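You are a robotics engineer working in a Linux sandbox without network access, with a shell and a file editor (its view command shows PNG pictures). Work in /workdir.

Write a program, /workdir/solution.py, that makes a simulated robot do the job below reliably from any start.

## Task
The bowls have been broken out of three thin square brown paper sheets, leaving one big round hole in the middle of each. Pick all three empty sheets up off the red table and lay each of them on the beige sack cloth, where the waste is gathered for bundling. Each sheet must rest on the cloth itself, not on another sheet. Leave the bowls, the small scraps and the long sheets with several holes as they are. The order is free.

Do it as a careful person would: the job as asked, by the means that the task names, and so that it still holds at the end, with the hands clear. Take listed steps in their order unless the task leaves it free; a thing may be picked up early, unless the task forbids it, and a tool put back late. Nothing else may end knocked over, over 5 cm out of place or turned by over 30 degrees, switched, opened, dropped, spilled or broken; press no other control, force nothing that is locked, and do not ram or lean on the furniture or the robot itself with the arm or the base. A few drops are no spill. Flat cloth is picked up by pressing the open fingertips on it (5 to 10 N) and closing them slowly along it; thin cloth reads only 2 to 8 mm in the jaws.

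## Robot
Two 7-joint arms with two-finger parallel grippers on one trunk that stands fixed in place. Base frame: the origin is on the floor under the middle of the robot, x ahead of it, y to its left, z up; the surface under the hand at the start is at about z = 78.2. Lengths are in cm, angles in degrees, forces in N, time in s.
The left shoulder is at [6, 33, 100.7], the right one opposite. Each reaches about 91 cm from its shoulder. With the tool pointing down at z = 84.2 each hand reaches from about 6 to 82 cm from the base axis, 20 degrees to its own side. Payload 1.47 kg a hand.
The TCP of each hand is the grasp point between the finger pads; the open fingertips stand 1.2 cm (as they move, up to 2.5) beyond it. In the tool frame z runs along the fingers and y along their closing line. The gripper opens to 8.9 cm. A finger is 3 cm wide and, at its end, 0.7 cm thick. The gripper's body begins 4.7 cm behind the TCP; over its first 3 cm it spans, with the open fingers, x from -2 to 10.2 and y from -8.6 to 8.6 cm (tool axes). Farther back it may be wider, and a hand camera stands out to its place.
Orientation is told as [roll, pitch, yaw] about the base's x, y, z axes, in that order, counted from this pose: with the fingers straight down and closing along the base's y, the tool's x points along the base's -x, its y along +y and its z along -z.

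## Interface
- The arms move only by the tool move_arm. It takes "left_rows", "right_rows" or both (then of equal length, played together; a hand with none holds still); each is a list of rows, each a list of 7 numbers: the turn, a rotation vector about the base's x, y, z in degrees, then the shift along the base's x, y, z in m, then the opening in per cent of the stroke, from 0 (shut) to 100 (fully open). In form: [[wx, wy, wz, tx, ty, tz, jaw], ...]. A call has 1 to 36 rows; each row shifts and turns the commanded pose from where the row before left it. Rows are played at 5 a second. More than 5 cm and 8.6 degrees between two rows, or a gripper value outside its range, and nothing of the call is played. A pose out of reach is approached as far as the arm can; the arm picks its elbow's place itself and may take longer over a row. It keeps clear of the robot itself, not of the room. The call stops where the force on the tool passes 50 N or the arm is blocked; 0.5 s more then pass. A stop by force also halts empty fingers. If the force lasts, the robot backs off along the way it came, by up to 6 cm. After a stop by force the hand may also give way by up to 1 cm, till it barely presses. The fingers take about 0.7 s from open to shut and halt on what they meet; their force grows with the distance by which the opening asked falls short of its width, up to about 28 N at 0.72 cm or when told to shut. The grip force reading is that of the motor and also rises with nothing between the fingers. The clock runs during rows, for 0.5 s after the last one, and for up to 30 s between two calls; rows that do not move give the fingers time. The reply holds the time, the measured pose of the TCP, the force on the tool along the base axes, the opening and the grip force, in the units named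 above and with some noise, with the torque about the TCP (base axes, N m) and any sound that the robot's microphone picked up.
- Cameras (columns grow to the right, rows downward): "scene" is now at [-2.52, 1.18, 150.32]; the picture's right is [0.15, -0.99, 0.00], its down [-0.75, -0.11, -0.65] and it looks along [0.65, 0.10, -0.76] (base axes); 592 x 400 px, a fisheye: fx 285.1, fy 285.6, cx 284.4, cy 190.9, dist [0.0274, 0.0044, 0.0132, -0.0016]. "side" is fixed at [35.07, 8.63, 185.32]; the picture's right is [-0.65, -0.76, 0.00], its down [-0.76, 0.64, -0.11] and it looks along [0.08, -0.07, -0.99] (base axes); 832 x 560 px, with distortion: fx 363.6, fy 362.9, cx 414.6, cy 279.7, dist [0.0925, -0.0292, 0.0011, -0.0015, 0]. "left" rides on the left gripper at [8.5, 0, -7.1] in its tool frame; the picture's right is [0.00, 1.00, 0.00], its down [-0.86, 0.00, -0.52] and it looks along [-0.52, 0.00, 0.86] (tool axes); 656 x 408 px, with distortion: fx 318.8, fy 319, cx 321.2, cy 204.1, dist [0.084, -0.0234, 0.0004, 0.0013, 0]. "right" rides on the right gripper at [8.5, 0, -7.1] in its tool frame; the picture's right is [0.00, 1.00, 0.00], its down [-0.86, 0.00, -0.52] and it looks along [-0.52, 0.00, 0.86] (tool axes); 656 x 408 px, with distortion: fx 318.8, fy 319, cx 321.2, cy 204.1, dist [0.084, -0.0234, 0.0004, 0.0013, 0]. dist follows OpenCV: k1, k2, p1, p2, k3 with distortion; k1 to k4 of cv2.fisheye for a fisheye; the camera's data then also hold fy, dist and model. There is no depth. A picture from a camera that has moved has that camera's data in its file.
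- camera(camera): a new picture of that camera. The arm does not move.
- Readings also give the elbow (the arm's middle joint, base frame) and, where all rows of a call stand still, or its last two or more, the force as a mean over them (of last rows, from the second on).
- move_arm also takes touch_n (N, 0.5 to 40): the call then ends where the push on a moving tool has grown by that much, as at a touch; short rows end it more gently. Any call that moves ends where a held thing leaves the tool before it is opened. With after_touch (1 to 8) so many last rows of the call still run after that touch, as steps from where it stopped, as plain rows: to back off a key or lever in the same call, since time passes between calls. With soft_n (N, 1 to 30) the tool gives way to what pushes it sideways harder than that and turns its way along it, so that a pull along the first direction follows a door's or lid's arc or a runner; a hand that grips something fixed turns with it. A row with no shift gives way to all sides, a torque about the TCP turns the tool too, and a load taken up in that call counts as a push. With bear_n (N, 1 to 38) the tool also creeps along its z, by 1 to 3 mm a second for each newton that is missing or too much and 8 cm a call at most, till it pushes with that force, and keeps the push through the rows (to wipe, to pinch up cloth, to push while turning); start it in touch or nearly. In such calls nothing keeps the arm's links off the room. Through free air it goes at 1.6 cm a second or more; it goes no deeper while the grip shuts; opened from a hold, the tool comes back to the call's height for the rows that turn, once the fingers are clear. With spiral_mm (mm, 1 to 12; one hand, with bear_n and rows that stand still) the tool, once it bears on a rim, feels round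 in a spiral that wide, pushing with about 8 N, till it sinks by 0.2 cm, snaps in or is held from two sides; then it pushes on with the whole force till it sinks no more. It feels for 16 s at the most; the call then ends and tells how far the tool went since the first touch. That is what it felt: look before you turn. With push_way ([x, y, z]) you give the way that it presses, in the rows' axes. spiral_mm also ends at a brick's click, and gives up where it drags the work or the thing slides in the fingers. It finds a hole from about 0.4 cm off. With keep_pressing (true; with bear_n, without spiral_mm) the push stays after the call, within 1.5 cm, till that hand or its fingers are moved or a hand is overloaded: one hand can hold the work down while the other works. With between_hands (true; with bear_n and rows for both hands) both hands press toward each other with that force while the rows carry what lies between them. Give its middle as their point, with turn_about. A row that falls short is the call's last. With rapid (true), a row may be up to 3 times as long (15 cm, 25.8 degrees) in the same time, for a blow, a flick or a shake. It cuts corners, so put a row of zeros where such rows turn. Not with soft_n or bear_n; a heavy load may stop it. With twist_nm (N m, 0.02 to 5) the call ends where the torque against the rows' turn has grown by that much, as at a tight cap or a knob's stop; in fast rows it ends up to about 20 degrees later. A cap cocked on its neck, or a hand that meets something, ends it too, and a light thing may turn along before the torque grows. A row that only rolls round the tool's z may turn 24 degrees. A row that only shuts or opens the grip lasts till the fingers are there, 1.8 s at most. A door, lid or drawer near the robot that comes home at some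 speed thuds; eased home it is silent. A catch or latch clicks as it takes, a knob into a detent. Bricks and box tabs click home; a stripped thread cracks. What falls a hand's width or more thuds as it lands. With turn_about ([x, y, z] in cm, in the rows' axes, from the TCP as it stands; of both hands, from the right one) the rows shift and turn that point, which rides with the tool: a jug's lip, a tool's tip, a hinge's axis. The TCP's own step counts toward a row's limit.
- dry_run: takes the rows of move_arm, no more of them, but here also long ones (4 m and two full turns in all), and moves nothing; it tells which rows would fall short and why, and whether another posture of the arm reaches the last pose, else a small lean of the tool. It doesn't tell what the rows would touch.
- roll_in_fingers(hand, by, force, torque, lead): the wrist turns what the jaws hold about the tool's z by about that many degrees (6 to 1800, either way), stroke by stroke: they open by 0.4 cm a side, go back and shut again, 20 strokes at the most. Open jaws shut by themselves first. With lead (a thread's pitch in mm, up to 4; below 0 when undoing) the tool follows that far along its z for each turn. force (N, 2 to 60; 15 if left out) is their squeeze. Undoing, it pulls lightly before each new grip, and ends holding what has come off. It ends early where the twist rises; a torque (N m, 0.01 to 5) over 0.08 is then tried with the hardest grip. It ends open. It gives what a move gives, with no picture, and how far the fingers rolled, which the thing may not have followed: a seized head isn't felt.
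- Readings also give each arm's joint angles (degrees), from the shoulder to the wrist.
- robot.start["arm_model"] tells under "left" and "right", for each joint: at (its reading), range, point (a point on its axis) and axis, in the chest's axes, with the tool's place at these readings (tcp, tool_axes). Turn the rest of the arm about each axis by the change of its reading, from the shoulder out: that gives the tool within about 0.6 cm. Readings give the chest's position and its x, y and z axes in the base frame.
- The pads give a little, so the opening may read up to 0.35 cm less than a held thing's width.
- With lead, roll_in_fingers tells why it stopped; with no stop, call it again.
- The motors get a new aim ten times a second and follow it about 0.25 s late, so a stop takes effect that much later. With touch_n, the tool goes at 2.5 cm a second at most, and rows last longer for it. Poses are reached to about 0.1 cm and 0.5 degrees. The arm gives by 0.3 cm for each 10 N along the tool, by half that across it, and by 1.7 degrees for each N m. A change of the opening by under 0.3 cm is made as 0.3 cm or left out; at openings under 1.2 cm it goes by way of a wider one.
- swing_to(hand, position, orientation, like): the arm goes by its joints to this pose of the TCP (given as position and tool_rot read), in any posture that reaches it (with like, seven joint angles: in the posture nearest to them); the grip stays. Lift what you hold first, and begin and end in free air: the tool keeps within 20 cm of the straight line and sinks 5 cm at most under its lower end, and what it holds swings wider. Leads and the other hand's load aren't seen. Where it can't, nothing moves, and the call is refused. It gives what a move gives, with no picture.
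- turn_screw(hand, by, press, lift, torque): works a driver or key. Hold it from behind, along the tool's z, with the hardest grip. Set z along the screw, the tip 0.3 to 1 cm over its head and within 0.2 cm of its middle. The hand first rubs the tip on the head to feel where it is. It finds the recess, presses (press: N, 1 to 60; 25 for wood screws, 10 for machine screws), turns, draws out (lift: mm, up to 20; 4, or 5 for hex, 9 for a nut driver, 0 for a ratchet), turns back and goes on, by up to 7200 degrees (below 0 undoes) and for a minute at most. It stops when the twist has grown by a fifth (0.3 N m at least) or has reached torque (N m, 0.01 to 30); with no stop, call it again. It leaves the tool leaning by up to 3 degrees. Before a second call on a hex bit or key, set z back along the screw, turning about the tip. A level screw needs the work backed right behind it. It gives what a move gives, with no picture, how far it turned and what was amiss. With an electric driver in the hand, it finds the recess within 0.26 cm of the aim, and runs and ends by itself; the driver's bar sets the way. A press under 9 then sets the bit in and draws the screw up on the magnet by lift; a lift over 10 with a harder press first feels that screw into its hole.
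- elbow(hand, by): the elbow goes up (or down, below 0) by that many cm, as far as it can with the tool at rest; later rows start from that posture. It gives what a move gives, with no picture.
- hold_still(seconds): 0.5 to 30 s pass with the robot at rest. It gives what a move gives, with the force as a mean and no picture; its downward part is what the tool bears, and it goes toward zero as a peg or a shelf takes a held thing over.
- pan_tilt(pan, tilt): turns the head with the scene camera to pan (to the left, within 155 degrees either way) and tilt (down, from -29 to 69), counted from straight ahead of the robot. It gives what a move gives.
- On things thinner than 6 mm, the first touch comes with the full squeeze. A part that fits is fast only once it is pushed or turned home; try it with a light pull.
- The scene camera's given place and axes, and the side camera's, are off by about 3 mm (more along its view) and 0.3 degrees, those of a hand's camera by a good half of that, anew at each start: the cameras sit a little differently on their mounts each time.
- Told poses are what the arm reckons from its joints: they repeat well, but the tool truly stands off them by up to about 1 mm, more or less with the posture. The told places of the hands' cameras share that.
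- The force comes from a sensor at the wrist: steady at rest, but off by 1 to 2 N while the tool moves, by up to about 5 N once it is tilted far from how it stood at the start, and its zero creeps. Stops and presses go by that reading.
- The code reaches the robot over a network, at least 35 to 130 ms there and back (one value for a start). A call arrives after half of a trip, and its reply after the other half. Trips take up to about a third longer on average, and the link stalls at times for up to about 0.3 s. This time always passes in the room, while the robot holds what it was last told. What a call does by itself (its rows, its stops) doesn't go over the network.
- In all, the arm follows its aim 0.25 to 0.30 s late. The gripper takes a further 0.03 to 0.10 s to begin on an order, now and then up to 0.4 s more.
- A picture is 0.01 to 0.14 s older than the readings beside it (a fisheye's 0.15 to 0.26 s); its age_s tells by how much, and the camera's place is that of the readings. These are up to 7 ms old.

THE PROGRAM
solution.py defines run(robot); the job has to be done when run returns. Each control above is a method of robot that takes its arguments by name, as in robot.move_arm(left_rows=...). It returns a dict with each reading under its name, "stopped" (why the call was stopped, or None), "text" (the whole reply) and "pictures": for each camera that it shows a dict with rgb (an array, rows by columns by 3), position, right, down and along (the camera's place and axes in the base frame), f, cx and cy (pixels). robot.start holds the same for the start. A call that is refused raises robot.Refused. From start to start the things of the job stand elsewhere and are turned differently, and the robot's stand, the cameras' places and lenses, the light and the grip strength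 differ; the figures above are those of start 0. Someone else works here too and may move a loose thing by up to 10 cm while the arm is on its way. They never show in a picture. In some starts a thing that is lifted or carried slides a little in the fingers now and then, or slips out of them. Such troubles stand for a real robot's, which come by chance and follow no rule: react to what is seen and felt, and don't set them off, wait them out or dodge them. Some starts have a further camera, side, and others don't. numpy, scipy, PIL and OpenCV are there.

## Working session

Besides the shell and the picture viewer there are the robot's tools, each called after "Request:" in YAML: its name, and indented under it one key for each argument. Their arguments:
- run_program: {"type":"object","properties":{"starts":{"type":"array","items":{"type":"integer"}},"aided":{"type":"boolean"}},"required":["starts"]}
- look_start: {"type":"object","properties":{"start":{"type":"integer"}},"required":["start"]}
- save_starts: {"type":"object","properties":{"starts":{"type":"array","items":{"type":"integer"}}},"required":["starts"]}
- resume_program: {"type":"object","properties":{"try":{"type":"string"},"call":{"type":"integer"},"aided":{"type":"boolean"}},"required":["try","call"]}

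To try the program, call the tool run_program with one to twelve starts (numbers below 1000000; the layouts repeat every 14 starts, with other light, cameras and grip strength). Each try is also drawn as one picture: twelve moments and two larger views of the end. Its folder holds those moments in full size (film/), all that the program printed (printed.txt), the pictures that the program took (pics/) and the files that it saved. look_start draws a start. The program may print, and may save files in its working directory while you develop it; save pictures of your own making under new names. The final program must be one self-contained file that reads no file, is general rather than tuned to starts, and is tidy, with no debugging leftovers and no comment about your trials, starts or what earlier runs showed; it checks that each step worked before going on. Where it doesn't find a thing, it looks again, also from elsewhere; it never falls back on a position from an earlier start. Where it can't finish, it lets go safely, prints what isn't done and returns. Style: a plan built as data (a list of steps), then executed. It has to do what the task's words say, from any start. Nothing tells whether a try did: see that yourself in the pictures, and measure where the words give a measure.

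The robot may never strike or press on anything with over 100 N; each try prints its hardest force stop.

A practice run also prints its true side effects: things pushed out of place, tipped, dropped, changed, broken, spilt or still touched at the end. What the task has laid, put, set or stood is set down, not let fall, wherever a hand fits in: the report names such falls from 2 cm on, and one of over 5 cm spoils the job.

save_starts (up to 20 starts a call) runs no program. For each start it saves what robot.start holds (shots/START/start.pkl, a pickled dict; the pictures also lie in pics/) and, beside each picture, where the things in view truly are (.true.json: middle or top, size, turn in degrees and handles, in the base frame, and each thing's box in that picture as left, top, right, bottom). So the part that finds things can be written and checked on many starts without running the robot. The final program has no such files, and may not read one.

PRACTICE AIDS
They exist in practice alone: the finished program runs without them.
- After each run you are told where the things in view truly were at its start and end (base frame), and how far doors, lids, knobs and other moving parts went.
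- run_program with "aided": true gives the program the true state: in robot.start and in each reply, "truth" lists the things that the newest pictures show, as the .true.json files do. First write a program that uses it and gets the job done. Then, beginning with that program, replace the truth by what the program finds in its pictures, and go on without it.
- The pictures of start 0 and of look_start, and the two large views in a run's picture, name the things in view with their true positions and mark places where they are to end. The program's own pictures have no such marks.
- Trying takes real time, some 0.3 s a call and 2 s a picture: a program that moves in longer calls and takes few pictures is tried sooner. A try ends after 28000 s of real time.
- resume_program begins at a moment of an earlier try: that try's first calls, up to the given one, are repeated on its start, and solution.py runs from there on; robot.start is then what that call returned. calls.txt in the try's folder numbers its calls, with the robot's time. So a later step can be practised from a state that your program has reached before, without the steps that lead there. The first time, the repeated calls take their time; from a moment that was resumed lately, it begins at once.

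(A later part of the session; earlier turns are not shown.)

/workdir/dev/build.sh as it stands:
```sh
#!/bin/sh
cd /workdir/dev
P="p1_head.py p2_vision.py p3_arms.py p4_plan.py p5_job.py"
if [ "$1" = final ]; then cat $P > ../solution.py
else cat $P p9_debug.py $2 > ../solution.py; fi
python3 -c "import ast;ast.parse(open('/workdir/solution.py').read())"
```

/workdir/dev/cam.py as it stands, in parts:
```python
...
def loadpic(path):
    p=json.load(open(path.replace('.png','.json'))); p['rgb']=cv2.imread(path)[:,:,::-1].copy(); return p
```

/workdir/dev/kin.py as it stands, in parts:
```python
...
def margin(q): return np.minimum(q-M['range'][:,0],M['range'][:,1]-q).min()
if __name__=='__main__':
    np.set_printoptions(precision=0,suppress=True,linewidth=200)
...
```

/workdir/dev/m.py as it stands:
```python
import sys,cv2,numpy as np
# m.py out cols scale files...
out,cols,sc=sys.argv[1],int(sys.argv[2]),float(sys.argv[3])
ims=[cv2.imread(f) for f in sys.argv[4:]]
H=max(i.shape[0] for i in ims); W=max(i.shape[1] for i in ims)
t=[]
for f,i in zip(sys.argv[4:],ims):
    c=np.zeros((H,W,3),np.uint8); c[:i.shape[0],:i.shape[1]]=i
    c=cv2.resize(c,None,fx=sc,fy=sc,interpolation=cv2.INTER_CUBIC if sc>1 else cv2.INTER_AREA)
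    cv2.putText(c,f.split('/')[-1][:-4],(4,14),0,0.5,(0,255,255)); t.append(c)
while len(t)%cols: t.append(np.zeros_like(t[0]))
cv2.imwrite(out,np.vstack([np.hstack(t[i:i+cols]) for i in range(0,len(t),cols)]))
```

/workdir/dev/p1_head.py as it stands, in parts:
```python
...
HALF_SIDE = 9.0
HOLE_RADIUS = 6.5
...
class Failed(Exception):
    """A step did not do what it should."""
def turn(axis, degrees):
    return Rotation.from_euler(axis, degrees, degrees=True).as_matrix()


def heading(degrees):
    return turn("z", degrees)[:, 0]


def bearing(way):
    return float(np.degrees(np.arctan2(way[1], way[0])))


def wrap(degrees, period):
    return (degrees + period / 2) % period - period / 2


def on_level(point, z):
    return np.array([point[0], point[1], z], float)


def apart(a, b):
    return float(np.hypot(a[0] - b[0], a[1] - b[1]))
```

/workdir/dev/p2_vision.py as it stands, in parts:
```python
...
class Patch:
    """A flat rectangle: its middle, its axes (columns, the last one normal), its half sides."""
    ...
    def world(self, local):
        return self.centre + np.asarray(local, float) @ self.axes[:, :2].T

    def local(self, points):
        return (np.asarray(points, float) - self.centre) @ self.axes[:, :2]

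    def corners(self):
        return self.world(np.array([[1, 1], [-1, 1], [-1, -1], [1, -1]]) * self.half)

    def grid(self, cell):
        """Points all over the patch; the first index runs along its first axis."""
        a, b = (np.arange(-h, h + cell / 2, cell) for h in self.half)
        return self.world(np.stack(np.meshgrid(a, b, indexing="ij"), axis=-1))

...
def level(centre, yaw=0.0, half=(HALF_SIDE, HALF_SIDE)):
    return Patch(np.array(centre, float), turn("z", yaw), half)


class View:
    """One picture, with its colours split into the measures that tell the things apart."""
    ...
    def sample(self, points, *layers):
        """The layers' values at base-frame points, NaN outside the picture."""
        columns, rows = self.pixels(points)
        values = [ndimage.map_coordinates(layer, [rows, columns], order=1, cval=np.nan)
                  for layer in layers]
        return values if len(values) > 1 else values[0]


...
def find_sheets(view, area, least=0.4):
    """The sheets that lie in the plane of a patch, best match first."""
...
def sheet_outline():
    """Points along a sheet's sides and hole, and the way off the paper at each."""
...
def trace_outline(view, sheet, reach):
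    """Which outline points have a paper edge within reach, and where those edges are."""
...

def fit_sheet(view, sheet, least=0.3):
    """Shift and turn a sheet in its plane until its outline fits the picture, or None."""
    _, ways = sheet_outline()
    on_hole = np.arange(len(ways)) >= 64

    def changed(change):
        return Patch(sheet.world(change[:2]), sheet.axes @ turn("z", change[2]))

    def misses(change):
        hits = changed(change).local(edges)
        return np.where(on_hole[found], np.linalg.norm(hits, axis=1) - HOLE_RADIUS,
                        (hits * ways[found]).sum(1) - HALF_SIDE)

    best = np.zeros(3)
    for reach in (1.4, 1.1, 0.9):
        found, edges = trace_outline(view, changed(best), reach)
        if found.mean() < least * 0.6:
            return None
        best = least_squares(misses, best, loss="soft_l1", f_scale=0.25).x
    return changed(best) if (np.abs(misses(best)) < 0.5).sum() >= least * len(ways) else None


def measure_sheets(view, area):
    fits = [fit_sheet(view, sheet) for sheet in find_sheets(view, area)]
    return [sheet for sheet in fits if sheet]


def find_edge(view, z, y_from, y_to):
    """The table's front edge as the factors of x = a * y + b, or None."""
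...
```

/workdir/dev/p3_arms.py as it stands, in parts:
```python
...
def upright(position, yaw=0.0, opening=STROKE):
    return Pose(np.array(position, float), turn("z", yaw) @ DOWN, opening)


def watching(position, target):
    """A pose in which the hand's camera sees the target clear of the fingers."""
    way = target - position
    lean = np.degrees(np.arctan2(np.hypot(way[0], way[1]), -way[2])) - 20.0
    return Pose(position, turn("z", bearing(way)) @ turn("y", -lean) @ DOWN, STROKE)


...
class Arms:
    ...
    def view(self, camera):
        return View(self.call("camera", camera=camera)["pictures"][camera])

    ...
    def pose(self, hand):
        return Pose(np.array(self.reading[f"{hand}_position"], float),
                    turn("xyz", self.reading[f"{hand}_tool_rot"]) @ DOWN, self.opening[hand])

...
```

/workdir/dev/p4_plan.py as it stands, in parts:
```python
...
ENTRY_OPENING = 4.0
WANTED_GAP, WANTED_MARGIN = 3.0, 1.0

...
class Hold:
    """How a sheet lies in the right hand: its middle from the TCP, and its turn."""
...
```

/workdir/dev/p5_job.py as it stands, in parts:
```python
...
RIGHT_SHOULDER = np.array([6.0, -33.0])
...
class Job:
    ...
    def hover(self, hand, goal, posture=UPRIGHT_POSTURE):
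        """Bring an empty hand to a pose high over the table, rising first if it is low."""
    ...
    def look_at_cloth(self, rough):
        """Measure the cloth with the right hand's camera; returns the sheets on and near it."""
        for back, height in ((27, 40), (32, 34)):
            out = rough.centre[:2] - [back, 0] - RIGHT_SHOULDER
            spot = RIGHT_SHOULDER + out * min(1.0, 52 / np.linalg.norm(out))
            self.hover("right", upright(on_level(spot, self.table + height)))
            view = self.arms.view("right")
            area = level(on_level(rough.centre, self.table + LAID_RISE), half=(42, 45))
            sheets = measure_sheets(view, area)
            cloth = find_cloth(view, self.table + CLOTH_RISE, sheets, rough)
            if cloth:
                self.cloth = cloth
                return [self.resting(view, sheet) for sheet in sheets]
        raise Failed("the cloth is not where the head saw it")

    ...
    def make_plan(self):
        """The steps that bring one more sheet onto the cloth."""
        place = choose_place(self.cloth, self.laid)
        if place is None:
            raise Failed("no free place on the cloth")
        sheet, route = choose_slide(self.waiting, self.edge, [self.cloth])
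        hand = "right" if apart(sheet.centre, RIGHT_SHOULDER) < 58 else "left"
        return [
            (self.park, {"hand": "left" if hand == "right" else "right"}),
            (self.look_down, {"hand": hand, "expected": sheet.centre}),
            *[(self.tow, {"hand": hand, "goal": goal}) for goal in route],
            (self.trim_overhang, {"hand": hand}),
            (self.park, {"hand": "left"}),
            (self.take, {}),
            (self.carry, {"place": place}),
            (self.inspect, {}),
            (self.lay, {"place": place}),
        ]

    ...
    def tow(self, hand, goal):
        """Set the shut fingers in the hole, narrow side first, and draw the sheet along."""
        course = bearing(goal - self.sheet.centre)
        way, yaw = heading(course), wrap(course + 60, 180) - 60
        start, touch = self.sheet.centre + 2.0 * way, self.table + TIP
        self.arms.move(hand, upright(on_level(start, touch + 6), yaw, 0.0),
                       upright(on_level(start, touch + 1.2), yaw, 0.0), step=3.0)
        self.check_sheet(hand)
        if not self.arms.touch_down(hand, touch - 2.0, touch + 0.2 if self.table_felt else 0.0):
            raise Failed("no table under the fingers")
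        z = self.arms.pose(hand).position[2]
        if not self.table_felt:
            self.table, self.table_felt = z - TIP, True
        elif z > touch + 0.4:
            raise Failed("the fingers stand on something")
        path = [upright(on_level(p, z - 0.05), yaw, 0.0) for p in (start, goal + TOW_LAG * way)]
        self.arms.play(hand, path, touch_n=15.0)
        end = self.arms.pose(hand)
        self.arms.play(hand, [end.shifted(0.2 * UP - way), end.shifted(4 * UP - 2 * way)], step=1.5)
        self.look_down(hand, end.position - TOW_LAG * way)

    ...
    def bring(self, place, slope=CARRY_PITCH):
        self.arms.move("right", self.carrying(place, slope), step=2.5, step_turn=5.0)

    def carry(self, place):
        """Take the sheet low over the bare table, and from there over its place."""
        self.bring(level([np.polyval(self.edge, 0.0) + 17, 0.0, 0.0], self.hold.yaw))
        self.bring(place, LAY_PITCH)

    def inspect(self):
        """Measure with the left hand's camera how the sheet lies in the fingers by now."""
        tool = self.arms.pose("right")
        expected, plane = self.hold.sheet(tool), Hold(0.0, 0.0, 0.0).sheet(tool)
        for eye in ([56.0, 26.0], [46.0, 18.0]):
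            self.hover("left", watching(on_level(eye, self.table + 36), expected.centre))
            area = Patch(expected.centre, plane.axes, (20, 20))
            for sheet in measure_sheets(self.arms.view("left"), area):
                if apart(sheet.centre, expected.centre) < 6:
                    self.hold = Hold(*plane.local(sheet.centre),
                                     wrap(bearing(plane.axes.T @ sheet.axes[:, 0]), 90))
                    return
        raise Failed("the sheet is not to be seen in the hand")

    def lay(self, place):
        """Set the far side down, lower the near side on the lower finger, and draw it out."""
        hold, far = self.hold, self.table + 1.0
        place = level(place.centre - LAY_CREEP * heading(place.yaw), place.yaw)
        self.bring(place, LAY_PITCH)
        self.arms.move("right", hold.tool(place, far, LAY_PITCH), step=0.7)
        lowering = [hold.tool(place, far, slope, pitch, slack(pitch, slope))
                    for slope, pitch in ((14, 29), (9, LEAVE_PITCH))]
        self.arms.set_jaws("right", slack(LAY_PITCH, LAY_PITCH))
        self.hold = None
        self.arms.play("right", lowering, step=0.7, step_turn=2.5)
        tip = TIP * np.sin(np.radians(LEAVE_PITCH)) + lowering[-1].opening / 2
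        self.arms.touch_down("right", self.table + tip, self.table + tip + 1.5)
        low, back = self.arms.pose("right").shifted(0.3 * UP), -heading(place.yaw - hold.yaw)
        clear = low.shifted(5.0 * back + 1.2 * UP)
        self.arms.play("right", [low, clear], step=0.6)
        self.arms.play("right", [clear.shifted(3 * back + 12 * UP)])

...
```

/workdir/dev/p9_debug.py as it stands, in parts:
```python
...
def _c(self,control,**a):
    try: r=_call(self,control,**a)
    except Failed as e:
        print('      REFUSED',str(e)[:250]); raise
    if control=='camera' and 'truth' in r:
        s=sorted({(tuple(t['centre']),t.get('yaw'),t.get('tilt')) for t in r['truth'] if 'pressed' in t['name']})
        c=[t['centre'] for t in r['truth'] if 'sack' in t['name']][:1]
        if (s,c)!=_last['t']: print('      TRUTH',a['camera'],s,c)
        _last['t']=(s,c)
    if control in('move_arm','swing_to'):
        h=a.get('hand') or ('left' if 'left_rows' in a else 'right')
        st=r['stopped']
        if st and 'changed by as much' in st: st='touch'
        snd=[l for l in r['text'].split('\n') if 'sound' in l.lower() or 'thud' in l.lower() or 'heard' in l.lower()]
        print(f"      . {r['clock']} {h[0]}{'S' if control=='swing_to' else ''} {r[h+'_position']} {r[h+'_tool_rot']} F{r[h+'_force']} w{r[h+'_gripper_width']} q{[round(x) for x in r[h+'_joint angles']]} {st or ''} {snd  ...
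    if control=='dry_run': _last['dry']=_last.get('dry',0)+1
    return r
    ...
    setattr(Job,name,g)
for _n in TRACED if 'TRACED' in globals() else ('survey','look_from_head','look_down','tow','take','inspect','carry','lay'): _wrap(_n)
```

```bash
cd /workdir; sed -n '4,52p' runs/013_start0/printed.txt | cut -c1-175; grep -v '^      \. ' runs/013_start1/printed.txt | sed -n 3,14p | cut -c1-200; grep -n -i 'inspect\|left' runs/013_start0/calls.txt | head -0; ls runs/013_start0/pics | grep png | head -16 | tr '\n' ' '
```

```text
      . 10.7 rS [53.98, -20.77, 118.2] [-0.2, -0.2, -0.1] F[0.1, -0.1, 0.1] w8.87 q[42, 10, -33, 70, 5, 101, -169]  
  10.7 survey [] ->  laid [] waiting [P(36.2,29.4,78.5 y-10 t0) P(40.6,-17.5,78.5 y16 t0) P(37.3,8.0,78.5 y4 t0)] cloth P(80.8,-20.4,78.7 y-20 t0 h19.9,24.7) edge [-0.0, 29.13
      . 13.4 rS [39.36, 7.94, 97.24] [-0.1, -0.1, 0.1] F[-0.3, 0.0, 0.1] w8.87 q[63, 11, -13, 102, 3, 67, -131]  
  13.4 look_down [right [37.31, 8.0, 78.45]] ->  P(37.5,8.1,78.5 y2 t0) edge 29.11 table 78.20 dry=0
      . 16.1 r [35.63, 7.4, 81.79] [0.0, 0.1, 22.4] F[0.5, -0.1, 0.0] w0.0 q[61, 18, -7, 120, 3, 42, -151]  
      . 17.9 r [35.64, 7.43, 80.62] [0.0, 0.1, 22.4] F[0.0, 0.0, 0.6] w0.0 q[60, 19, -7, 121, 4, 40, -151] touch 
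      . 18.9 r [35.64, 7.44, 80.62] [0.0, 0.1, 22.4] F[-0.1, -0.2, 0.5] w0.0 q[60, 19, -7, 121, 4, 40, -151] touch 
      . 23.2 r [27.52, 3.99, 80.64] [0.0, -0.1, 22.4] F[1.9, 0.4, 3.0] w0.0 q[64, 8, -4, 137, 1, 35, -143]  
      . 24.8 r [29.4, 4.74, 84.61] [0.0, 0.1, 22.4] F[-0.2, -0.1, 0.1] w0.0 q[62, 6, -4, 132, 1, 42, -145]  
      . 25.9 r [29.32, 4.71, 93.22] [0.2, -0.1, 22.5] F[-0.1, -0.3, 0.1] w8.87 q[61, -3, -3, 126, 0, 56, -144]  
      . 27.1 rS [34.48, 6.06, 97.21] [-0.1, -0.1, -0.1] F[0.3, 0.2, 0.1] w8.87 q[59, 2, -5, 113, 0, 64, -126]  
      TRUTH right [((32.5, 6.0, 78.4), -179.0, 0), ((36.5, 29.0, 78.5), -10.0, 0), ((40.8, -17.6, 78.5), 107.0, 0)] [[80.7, -20.9, 79.0]]
  27.1 look_down [] ->  P(32.3,6.3,78.5 y1 t0) edge 29.41 table 78.20 dry=0
  27.1 tow [right [32.42, 6.0, 78.45]] ->   dry=0
      . 28.4 r [34.44, 6.07, 97.26] [-0.1, -0.1, 0.0] F[0.1, 0.2, -0.1] w4.01 q[59, 2, -5, 113, 0, 64, -126]  
      . 32.2 rS [35.33, 7.99, 97.14] [60.0, -0.1, -74.8] F[0.0, 0.7, -1.7] w4.01 q[62, -7, 6, 140, -89, 43, 32]  
      . 33.9 r [21.2, 6.37, 86.28] [60.4, 0.2, -90.3] F[0.0, 0.5, -2.0] w4.01 q[80, 10, 16, 137, -70, 70, 56]  
      . 35.1 r [21.07, 6.36, 81.17] [59.9, 0.1, -89.8] F[-0.3, 0.3, -1.5] w4.01 q[80, 19, 15, 136, -75, 69, 63]  
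      . 36.7 r [25.08, 6.39, 78.96] [59.8, 0.0, -90.3] F[-0.3, 0.1, -1.3] w4.01 q[77, 22, 12, 135, -81, 66, 65]  
      . 39.6 r [24.76, 6.28, 83.79] [75.1, -0.4, -89.9] F[0.2, 0.1, -2.1] w1.16 q[83, 24, 13, 134, -82, 83, 67]  
      . 40.6 r [24.76, 6.28, 83.78] [75.1, -0.4, -89.9] F[0.0, 0.2, -2.0] w0.14 q[83, 24, 13, 134, -82, 83, 67]  
      . 41.6 r [26.69, 6.28, 86.88] [75.1, -0.5, -89.9] F[-0.2, 0.0, -2.1] w0.14 q[81, 18, 12, 136, -83, 81, 63]  
  41.6 take [] ->  H(8.2,0.0,1) az -0 w 0.14 dry=1
      . 43.4 r [38.82, 0.07, 86.87] [74.7, -0.4, -89.9] F[-0.1, 0.7, -2.0] w0.14 q[68, 12, 2, 145, -102, 68, 66]  
      . 48.2 r [79.36, -32.41, 88.31] [69.8, -0.4, -111.5] F[0.0, 0.2, -1.5] w0.14 q[25, 41, -26, 93, -127, 22, 64]  
  48.2 carry [P(86.0,-35.1,78.7 y-20 t0)] ->  w 0.14 dry=1
      . 54.8 lS [55.98, 26.05, 114.2] [0.1, -47.2, -63.7] F[-0.4, -0.5, -0.3] w8.87 q[128, -60, -68, 71, 138, -76, -29]  
      TRUTH left [((36.5, 29.0, 78.5), -10.0, 0), ((40.8, -17.6, 78.5), 107.0, 0), ((87.0, -35.8, 85.3), 160.0, 20)] [[80.7, -20.9, 79.0]]
      . 59.5 lS [45.95, 17.97, 114.23] [0.2, -46.9, -52.9] F[-0.4, -0.7, 0.4] w8.87 q[90, -74, -49, 135, -52, 58, -175]  
Looking again: the sheet is not to be seen in the hand
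      . 60.6 r [79.83, -32.66, 88.32] [70.3, -0.2, -111.4] F[0.0, 0.2, -1.5] w0.14 q[24, 42, -25, 92, -127, 22, 65]  
      . 62.2 r [79.92, -32.65, 85.07] [69.9, -0.4, -111.4] F[-0.2, -0.2, -1.3] w0.14 q[23, 46, -24, 91, -129, 24, 68]  
      . 63.1 r [79.92, -32.65, 85.05] [69.9, -0.4, -111.4] F[-0.2, 0.2, -1.2] w1.19 q[23, 46, -24, 91, -129, 24, 68]  
      . 65.1 r [79.71, -32.55, 82.63] [54.0, 0.0, -111.9] F[-0.1, -0.1, -0.7] w2.69 q[20, 48, -27, 87, -94, 6, 33]  
      . 67.0 r [79.73, -32.56, 81.51] [54.0, 0.0, -111.9] F[0.2, 0.3, 0.0] w2.69 q[20, 50, -27, 86, -96, 6, 37] touch 
      . 69.7 r [75.0, -30.77, 82.93] [53.9, 0.0, -111.8] F[0.1, 0.3, -0.9] w2.69 q[25, 41, -28, 98, -107, 9, 47]  
      . 71.3 r [72.28, -29.69, 95.04] [53.9, 0.0, -111.8] F[-0.3, 0.2, -1.2] w2.69 q[28, 22, -28, 110, -82, 13, 14]  
  71.3 lay [] ->   dry=1
      . 73.6 lS [17.94, 60.04, 108.01] [0.2, -0.1, 0.1] F[-0.4, -0.4, -0.1] w8.87 q[47, -88, -35, 122, -52, 133, -175]  
      . 74.8 r [72.24, -29.59, 95.01] [53.9, 0.0, -111.8] F[-0.2, 0.0, -1.1] w8.87 q[28, 21, -28, 110, -82, 13, 14]  
      . 79.2 rS [17.99, -59.94, 108.06] [-0.1, -0.2, 0.1] F[0.1, 0.0, 0.3] w8.87 q[46, -88, -35, 122, -52, 133, -176]  
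      TRUTH scene [((36.5, 29.0, 78.5), -10.0, 0), ((40.8, -17.6, 78.5), 107.0, 0), ((89.1, -36.6, 79.5), 160.0, 3)] [[80.5, -21.0, 78.8]]
      . 82.2 rS [53.6, -20.7, 118.14] [-0.1, 0.0, -0.2] F[0.5, 0.1, 0.3] w8.87 q[43, 9, -33, 71, 5, 101, -169]  
  82.2 survey [] ->  laid [] waiting [P(88.0,-35.8,80.0 y-32 t0) P(36.2,29.4,78.5 y-10 t0) P(40.6,-17.5,78.5 y16 t0)] cloth P(80.3,-20.3,78.7 y-20 t0 h20.0,24.8) edge [-0.0, 2
      . 85.4 rS [18.04, -59.96, 107.99] [0.1, 0.1, -0.1] F[0.3, 0.7, 0.6] w8.87 q[47, -88, -35, 122, -52, 133, -175]  
      . 87.2 lS [38.08, 29.39, 97.17] [0.2, 0.2, 0.2] F[-0.2, -0.3, 0.1] w8.87 q[76, -55, -53, 140, -41, 84, -135]  
  87.2 look_down [left [36.16, 29.39, 78.45]] ->  P(36.4,29.1,78.5 y-10 t0) edge 29.41 table 78.20 dry=1
      . 90.1 l [36.61, 27.67, 90.05] [0.0, -0.2, -70.3] F[-1.0, -0.5, 0.1] w2.41 q[113, -116, -54, 145, -76, 131, -176]  
      . 91.4 l [36.6, 27.71, 90.04] [0.0, -0.1, -70.2] F[-0.4, -0.1, 0.3] w0.0 q[113, -116, -54, 145, -76, 131, -176]  
  13.1 look_down [right [33.43, 2.67, 78.45]] ->  P(32.5,2.6,78.5 y9 t0) edge 24.75 table 78.20 dry=0
      TRUTH right [((28.1, 10.1, 78.4), -81.0, 0), ((33.8, 31.7, 78.5), 104.0, 0), ((35.4, -47.0, 78.5), -60.0, 0)] [[75.7, -25.9, 79.0]]
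  29.8 look_down [] ->  P(27.8,10.1,78.5 y9 t0) edge 24.22 table 78.23 dry=0
  29.8 tow [right [28.05, 10.0, 78.45]] ->   dry=0
  45.6 take [] ->  H(8.2,0.0,4) az 5 w 0.13 dry=3
  52.4 carry [P(80.3,-40.4,78.7 y-21 t0)] ->  w 0.13 dry=3
      TRUTH left [((33.8, 31.7, 78.5), 104.0, 0), ((35.4, -47.0, 78.5), -60.0, 0), ((81.5, -40.9, 85.2), -110.0, 20)] [[75.7, -25.9, 79.0]]
Looking again: the sheet is not to be seen in the hand
  71.2 lay [] ->   dry=3
      TRUTH scene [((33.8, 31.7, 78.5), 104.0, 0), ((35.4, -47.0, 78.5), -60.0, 0), ((82.2, -41.2, 79.8), -109.0, 4)] [[75.5, -25.9, 78.9]]
  84.7 survey [] ->  laid [P(81.4,-40.7,80.0 y-22 t0)] waiting [P(34.2,32.1,78.5 y15 t0) P(35.9,-47.3,78.5 y29 t0)] cloth P(75.2,-25.5,78.7 y-20 t0 h20.1,24.6) edge [0.0, 24.22] gaps [] margins [-0.2]
  89.2 look_down [left [34.17, 32.15, 78.48]] ->  P(33.6,31.6,78.5 y15 t0) edge 24.22 table 78.23 dry=3
000_left.png 000_right.png 000_scene.png 000_side.png 006_scene.png 008_right.png 011_right.png 013_right.png 022_right.png 028_right.png 040_left.png 042_left.png 057_scene.png 059_right.png 063_left.png 069_scene.png 
```

```bash
cd /workdir/dev; python3 m.py v.png 2 1 ../runs/013_start0/pics/040_left.png ../runs/013_start0/pics/042_left.png ../runs/013_start0/pics/059_right.png $(ls ../runs/013_start1/pics/*_left.png | sed -n 2p)
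```

```text
(no output)
```

View /workdir/dev/v.png

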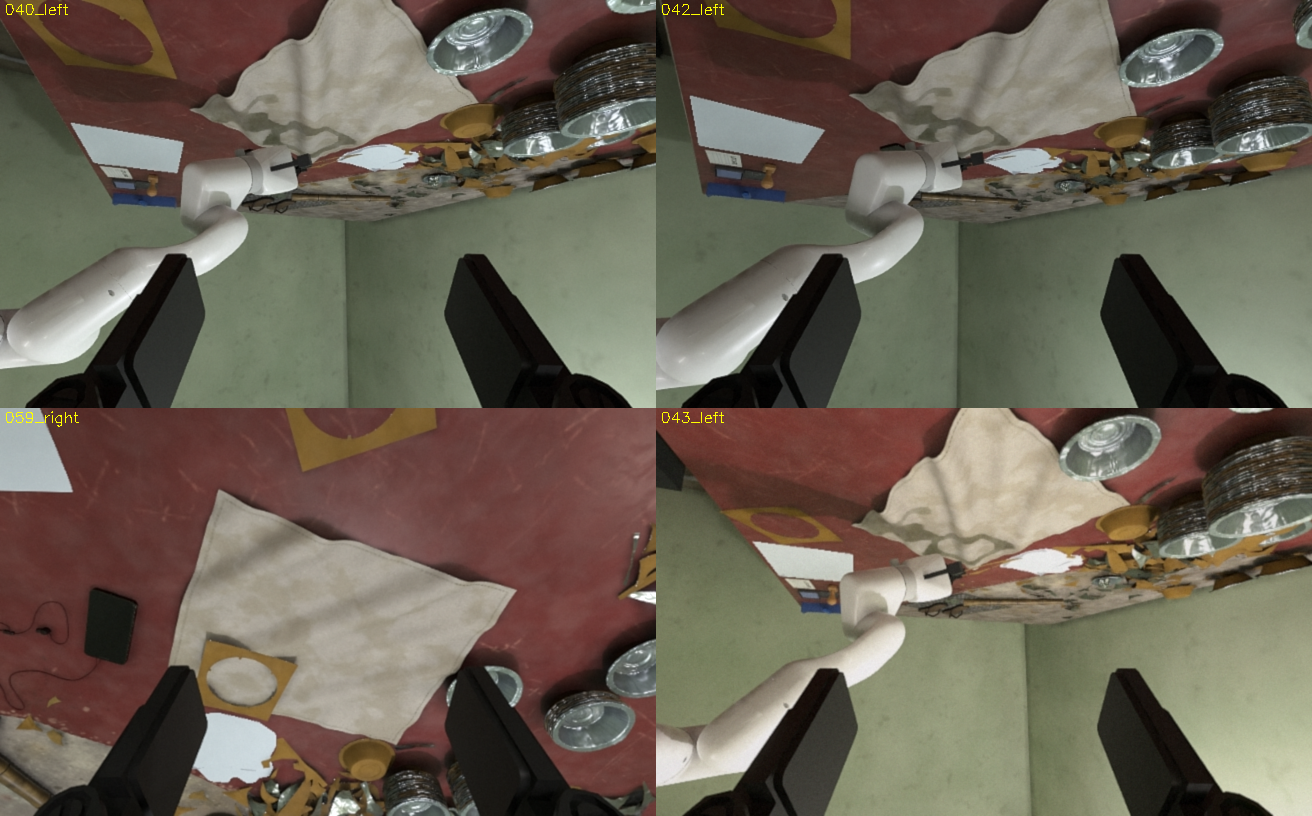

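```bash
cd /workdir/dev; sed -n '40,70p' cam.py; cat > dbgfit.py <<'E'
import sys
from cam import loadpic
src=''.join(open(f'/workdir/dev/{n}').read() for n in ('p1_head.py','p2_vision.py'))
exec(src)
def show(f,c,z,half=18):
    v=View(loadpic(f)); area=level([c[0],c[1],z],half=(half,half))
    pts=area.grid(0.08)
    y=v.sample(pts,v.yellow); rgb=np.stack([v.sample(pts,v.picture['rgb'][...,k].astype(float)) for k in range(3)],-1)
    im=np.nan_to_num(rgb).astype(np.uint8).copy(); yy=np.repeat(np.clip(np.nan_to_num(y)*1500,0,255).astype(np.uint8)[...,None],3,2).copy()
    for r in find_sheets(v,area):
        s=fit_sheet(v,r); print('rough',r.centre.round(1),r.yaw,'fit',None if s is None else (s.centre.round(1),round(s.yaw,1)))
        for q,col in ((r,(0,0,255)),(s,(0,255,0))):
            if q is None: continue
            P=((area.local(q.corners())+half)/0.08)[:,::-1].astype(np.int32)
            for I in (im,yy): cv2.polylines(I,[P],True,col,1); cv2.circle(I,tuple(int(k) for k in P.mean(0)),int(6.5/0.08),col,1)
    return np.hstack([im,yy])
if __name__=='__main__':
    from PIL import Image
    Image.fromarray(show(sys.argv[1],(float(sys.argv[2]),float(sys.argv[3])),float(sys.argv[4]))).save('v.png')
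E
python3 dbgfit.py ../runs/013_start0/pics/059_right 88 -36 80
```

```text
            for y in range(int(np.ceil(y0/10))*10,int(y1),10):
                cv2.circle(im,(int((y1-y)/res),r),1,(0,255,255),-1)
        for y in range(int(np.ceil(y0/10))*10,int(y1),10):
            c=int((y1-y)/res); cv2.line(im,(c,0),(c,10),(0,255,255),1); cv2.putText(im,str(y),(c-10,22),0,0.4,(0,255,255))
    return im
def start(i): return pickle.load(open(f'/workdir/shots/{i}/start.pkl','rb'))
def loadpic(path):
    p=json.load(open(path.replace('.png','.json'))); p['rgb']=cv2.imread(path)[:,:,::-1].copy(); return pTraceback (most recent call last):
  File "/workdir/dev/dbgfit.py", line 19, in <module>
    Image.fromarray(show(sys.argv[1],(float(sys.argv[2]),float(sys.argv[3])),float(sys.argv[4]))).save('v.png')
                    ~~~~^^^^^^^^^^^^^^^^^^^^^^^^^^^^^^^^^^^^^^^^^^^^^^^^^^^^^^^^^^^^^^^^^^^^^^^^
  File "/workdir/dev/dbgfit.py", line 6, in show
    v=View(loadpic(f)); area=level([c[0],c[1],z],half=(half,half))
           ~~~~~~~^^^
  File "/workdir/dev/cam.py", line 47, in loadpic
    p=json.load(open(path.replace('.png','.json'))); p['rgb']=cv2.imread(path)[:,:,::-1].copy(); return p
                ~~~~^^^^^^^^^^^^^^^^^^^^^^^^^^^^^^
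FileNotFoundError: [Errno 2] No such file or directory: '../runs/013_start0/pics/059_right'
```

```bash
cd /workdir/dev; python3 dbgfit.py ../runs/013_start0/pics/059_right.png 88 -36 80
```

```text
rough [ 88. -36.  80.] -25.0 fit (array([ 88. , -35.9,  80. ]), -32.6)
```

View /workdir/dev/v.png

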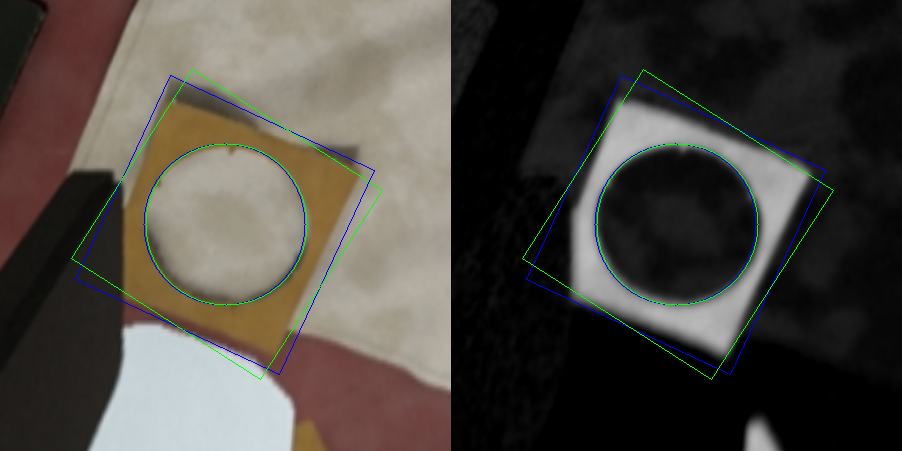

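```bash
cd /workdir/dev; python3 - <<'E'
p=open('p2_vision.py').read()
a=p.index('def fit_sheet'); b=p.index('def measure_sheets')
p=p[:a]+'''def fit_sheet(view, sheet, least=0.3):
    """Shift and turn a sheet in its plane until its outline fits the picture, or None.

    Blur makes the paper look narrower at every edge, and an error in height scales it.
    """
    _, ways = sheet_outline()
    on_hole = np.arange(len(ways)) >= 64

    def changed(change):
        return Patch(sheet.world(change[:2]), sheet.axes @ turn("z", change[2]))

    def misses(change):
        blur, scale = change[3:]
        hits = changed(change).local(edges) * (1 + scale)
        return blur + np.where(on_hole[found], HOLE_RADIUS - np.linalg.norm(hits, axis=1),
                               (hits * ways[found]).sum(1) - HALF_SIDE)

    best = np.zeros(5)
    for reach in (1.5, 1.4, 1.2):
        found, edges = trace_outline(view, changed(best), reach)
        if found.mean() < least * 0.6:
            return None
        best = least_squares(misses, best, loss="cauchy", f_scale=0.25,
                             bounds=([-3, -3, -20, -0.3, -0.08], [3, 3, 20, 0.7, 0.08])).x
    return changed(best) if (np.abs(misses(best)) < 0.5).sum() >= least * len(ways) else None


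'''+p[b:]
open('p2_vision.py','w').write(p)
p=open('p3_arms.py').read()
p=p.replace('''def watching(position, target):
    """A pose in which the hand's camera sees the target clear of the fingers."""
    way = target - position
    lean = np.degrees(np.arctan2(np.hypot(way[0], way[1]), -way[2])) - 20.0
''','''def watching(position, target):
    """A pose in which the hand's camera sees the target clear of the fingers."""
    way = target - position
    lean = np.degrees(np.arctan2(np.hypot(way[0], way[1]), -way[2])) - 23.0
''')
open('p3_arms.py','w').write(p)
p=open('p5_job.py').read()
p=p.replace('''            spot = RIGHT_SHOULDER + out * min(1.0, 52 / np.linalg.norm(out))
            self.hover("right", upright(on_level(spot, self.table + height)))
''','''            spot = RIGHT_SHOULDER + out * min(1.0, 55 / np.linalg.norm(out))
            self.hover("right", watching(on_level(spot, self.table + height), rough.centre))
''').replace("out = rough.centre[:2] - [back, 0] - RIGHT_SHOULDER","out = rough.world([-back, 0])[:2] - RIGHT_SHOULDER").replace("((27, 40), (32, 34))","((22, 40), (30, 34))")
p=p.replace('''        way, yaw = heading(course), wrap(course + 60, 180) - 60
''','''        way, easy = heading(course), 60 if hand == "left" else -60
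        yaw = easy + wrap(course - easy, 180)
''')
a=p.index('    def carry('); b=p.index('    def lay(')
p=p[:a]+'''    def inspect(self):
        """Hold the sheet under the left hand's camera, and measure how it lies in the fingers."""
        self.bring(level([np.polyval(self.edge, 0.0) + 21, -4.0, 0.0], self.hold.yaw - 10))
        tool = self.arms.pose("right")
        expected, plane = self.hold.sheet(tool), Hold(0.0, 0.0, 0.0).sheet(tool)
        for offset in ([2, 16, 24], [8, 20, 28]):
            self.hover("left", watching(expected.centre + offset, expected.centre))
            area = Patch(expected.centre, plane.axes, (20, 20))
            for sheet in measure_sheets(self.arms.view("left"), area):
                if apart(sheet.centre, expected.centre) < 6:
                    self.hold = Hold(*plane.local(sheet.centre),
                                     wrap(bearing(plane.axes.T @ sheet.axes[:, 0]), 90))
                    return
        raise Failed("the sheet is not to be seen in the hand")

'''+p[b:]
p=p.replace('''            (self.carry, {"place": place}),
            (self.inspect, {}),
''','''            (self.inspect, {}),
            (self.park, {"hand": "left"}),
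''')
open('p5_job.py','w').write(p)
p=open('p4_plan.py').read()
p=p.replace("WANTED_GAP, WANTED_MARGIN = 3.0, 1.0","WANTED_GAP, WANTED_MARGIN = 3.0, 0.5")
open('p4_plan.py','w').write(p)
p=open('p9_debug.py').read()
p=p.replace("'inspect','carry','lay')","'inspect','lay')")
p=p.replace('''        print(f"      . {r['clock']}''','''        near=[t for t in r.get('truth',[]) if 'pressed' in t['name'] and apart(t['centre'],r[h+'_position'])<16]
        snd=snd+[f"{t['centre']} {t.get('yaw')} {t.get('tilt')}" for t in near[:1]]
        print(f"      . {r['clock']}''')
p+='''
_run=run
def run(robot):
    import builtins,io
    buf=[]; real=builtins.print
    def keep(*a,**k):
        s=' '.join(map(str,a)); buf.append(s); real(s)
    globals()['print']=keep
    try: _run(robot)
    finally:
        real(' '*2600)
        for s in [s for s in buf if not s.startswith(' ') and not s[0].isdigit()][-6:]: real(s[:160])
'''
open('p9_debug.py','w').write(p)
E
python3 dbgfit.py ../runs/013_start0/pics/059_right.png 88 -36 80; python3 dbgfit.py ../runs/009_start0/pics/054_right.png 88 -36 80; python3 dbgfit.py ../runs/013_start0/pics/022_right.png 33 6 78.45; ./build.sh
```

```text
rough [ 88. -36.  80.] -25.0 fit (array([ 88. , -35.9,  80. ]), -22.7)
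rough [ 86.5 -35.5  80. ] -19.999999999999996 fit (array([ 86.4, -35.3,  80. ]), -20.3)
rough [32.5  6.  78.4] 0.0 fit (array([32.6,  6.2, 78.4]), 0.0)
```

Request:
run_program:
  starts: [0,1]
  aided: true

```text
start 0: the program ran to its end; ended at 252 s after 127 calls; force stops 0; side effects: none; picture: runs/014_start0/film.png
truly, at the start (base frame, cm): pressed paper sheet middle [36.5, 29.0, 78.5], turned -10.0 degrees; sack cloth middle [80.7, -20.9, 79.0], its own corners [[69.3, 10.0, 78.3], [54.2, -34.8, 78.5], [91.3, -52.5, 79.4], [107.5, -4.9, 78.8]], 94% lying open; pressed paper sheet middle [37.7, 7.7, 78.4], turned -177.0 degrees; pressed paper sheet middle [40.8, -17.6, 78.5], turned 107.0 degrees; paper offcut middle [61.3, 26.8, 78.7], turned -89.0 degrees; paper offcut middle [60.2, 32.3, 78.5], turned -90.0 degrees; paper offcut middle [64.6, 24.4, 78.5], turned -86.0 degrees; long paper trimming middle [63.6, 31.0, 79.2], its own corners [[56.8, 36.6, 79.0], [60.0, 32.0, 79.6], [71.0, 26.0, 78.5], [57.9, 37.5, 78.9]], 100% lying open; paper offcut middle [65.1, 28.7, 78.7], turned -90.0 degrees; paper offcut middle [62.4, 33.0, 78.7], turned -90.0 degrees; paper offcut middle [63.4, 32.4, 78.9], turned -89.0 degrees; paper offcut middle [62.0, 36.6, 80.9], turned -99.0 degrees; paper offcut middle [61.6, 37.9, 78.4], turned -90.0 degrees; paper offcut middle [70.4, 31.3, 80.6], turned -90.0 degrees; long paper trimming middle [74.6, 37.7, 81.6], its own corners [[73.2, 44.4, 80.7], [70.4, 33.7, 81.7], [76.2, 32.4, 82.0], [75.9, 41.2, 81.4]], 100% lying open; foil paper bowl middle [70.9, 41.2, 79.9], turned -60.0 degrees
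truly, at the end (base frame, cm): pressed paper sheet middle [65.3, -28.5, 80.4], turned -17.0 degrees; sack cloth middle [80.5, -20.9, 78.8], its own corners [[69.8, 10.4, 78.3], [53.4, -35.7, 78.5], [91.1, -52.4, 79.1], [107.8, -4.9, 78.8]], 96% lying open; pressed paper sheet middle [86.4, -35.8, 79.8], turned 164.0 degrees; pressed paper sheet middle [74.3, -5.1, 80.0], turned 70.0 degrees; kitchen scale tare button middle [34.4, 73.5, 80.1], slid to -0.0 (shut 0.0, open 0.2); kitchen scale middle [43.0, 79.0, 79.1], turned -90.0 degrees
truly, parts that move: kitchen scale tare button slides from 0 (shut) to 2 (open) mm: -0 at the start, -0 to -0 on the way, -0 at the end
                                                                                                                                                                                                                                                                                                                                                                                                                                                                                                                                                                                                                                                                                                                                                                                                                                                                                                                                                                                                                                                                                                                                                                                                                                                                                                                                                                                                                                                                                                                                                                                                                                                                                                                                                                               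                                                                                                                                                                                                                                                                                                                                                                                                                                                                                                                                                                                                                                                                                                                                                                   
All three sheets lie on the cloth, side by side.

start 1: the program ran to its end; ended at 560 s after 328 calls; force stops 0; side effects: pressed sheet on the floor; pressed sheet on the floor; pressed sheet was dropped, not set down; picture: runs/014_start1/film.png
truly, at the start (base frame, cm): pressed paper sheet middle [33.8, 31.7, 78.5], turned 104.0 degrees; sack cloth middle [75.7, -25.9, 79.0], its own corners [[64.3, 5.0, 78.3], [49.2, -39.8, 78.5], [86.3, -57.5, 79.4], [102.5, -9.9, 78.8]], 94% lying open; pressed paper sheet middle [33.0, 2.6, 78.4], turned -79.0 degrees; pressed paper sheet middle [35.4, -47.0, 78.5], turned -60.0 degrees; paper offcut middle [56.3, 21.8, 78.7], turned -89.0 degrees; paper offcut middle [59.6, 19.4, 78.5], turned -86.0 degrees; paper offcut middle [60.1, 23.7, 78.7], turned -90.0 degrees; long paper trimming middle [58.6, 26.0, 79.2], its own corners [[51.8, 31.6, 79.0], [55.0, 27.0, 79.6], [66.0, 21.0, 78.5], [52.9, 32.5, 78.9]], 100% lying open; paper offcut middle [55.2, 27.3, 78.5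], turned -90.0 degrees; paper offcut middle [58.4, 27.4, 78.9], turned -89.0 degrees; paper offcut middle [57.4, 28.0, 78.7], turned -90.0 degrees; paper offcut middle [65.4, 26.3, 80.6], turned -90.0 degrees; paper offcut middle [57.0, 31.6, 80.9], turned -99.0 degrees; paper offcut middle [56.6, 32.9, 78.4], turned -90.0 degrees; long paper trimming middle [69.6, 32.7, 81.6], its own corners [[68.2, 39.4, 80.7], [65.4, 28.7, 81.7], [71.2, 27.4, 82.0], [70.9, 36.2, 81.4]], 100% lying open; foil paper bowl middle [65.9, 36.2, 79.9], turned -60.0 degrees
truly, at the end (base frame, cm): pressed paper sheet middle [-0.7, 29.2, 3.1], turned 29.0 degrees; sack cloth middle [75.7, -25.9, 79.0], its own corners [[64.3, 5.0, 78.3], [49.2, -39.8, 78.5], [86.3, -57.5, 79.4], [102.5, -9.9, 78.8]], 94% lying open; pressed paper sheet middle [7.9, 28.2, 3.2], turned -146.0 degrees; pressed paper sheet middle [46.6, -4.4, 78.5], turned -99.0 degrees; paper offcut middle [56.3, 21.8, 78.7], turned -89.0 degrees; paper offcut middle [55.2, 27.3, 78.5], turned -90.0 degrees; long paper trimming middle [58.6, 26.0, 79.2], its own corners [[51.8, 31.6, 79.0], [55.0, 27.0, 79.6], [66.0, 21.0, 78.5], [52.9, 32.5, 78.9]], 100% lying open; paper offcut middle [59.6, 19.4, 78.5], turned -86.0 degrees; paper offcut middle [60.1, 23.7, 78.7], turned -90.0 degrees; paper offcut middle [57.0, 31.6, 80.9], turned -99.0 degrees; paper offcut middle [57.4, 28.0, 78.7], turned -90.0 degrees; paper offcut middle [58.4, 27.4, 78.9], turned -89.0 degrees; paper offcut middle [65.4, 26.3, 80.6], turned -90.0 degrees; paper offcut middle [56.6, 32.9, 78.4], turned -90.0 degrees; long paper trimming middle [69.6, 32.7, 81.6], its own corners [[68.2, 39.4, 80.7], [65.4, 28.7, 81.7], [71.2, 27.4, 82.0], [70.9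, 36.2, 81.4]], 100% lying open; foil paper bowl middle [65.9, 36.2, 79.9], turned -60.0 degrees
truly, parts that move: kitchen scale tare button slides from 0 (shut) to 2 (open) mm: -0 at the start, -0 to -0 on the way, -0 at the end
                                                                                                                                                                                                                                                                                                                                                                                                                                                                                                                                                                                                                                                                                                                                                                                                                                                                                                                                                                                                                                                                                                                                                                                                                                                                                                                                                                                                                                                                                                                                                                                                                                                                                                                                                                                                                                                                                                                                                                                                                                                                                                                                                                                                                                   
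Looking again: the left hand did not get there: out of reach
Looking again: the left hand did not get there: out of reach
Looking again: the left hand did not get there: out of reach
Looking again: the left hand did not get there: out of reach
Looking again: the left hand did not get there: out of reach
Not done: only 0 of 3 sheets lie on the cloth.
```

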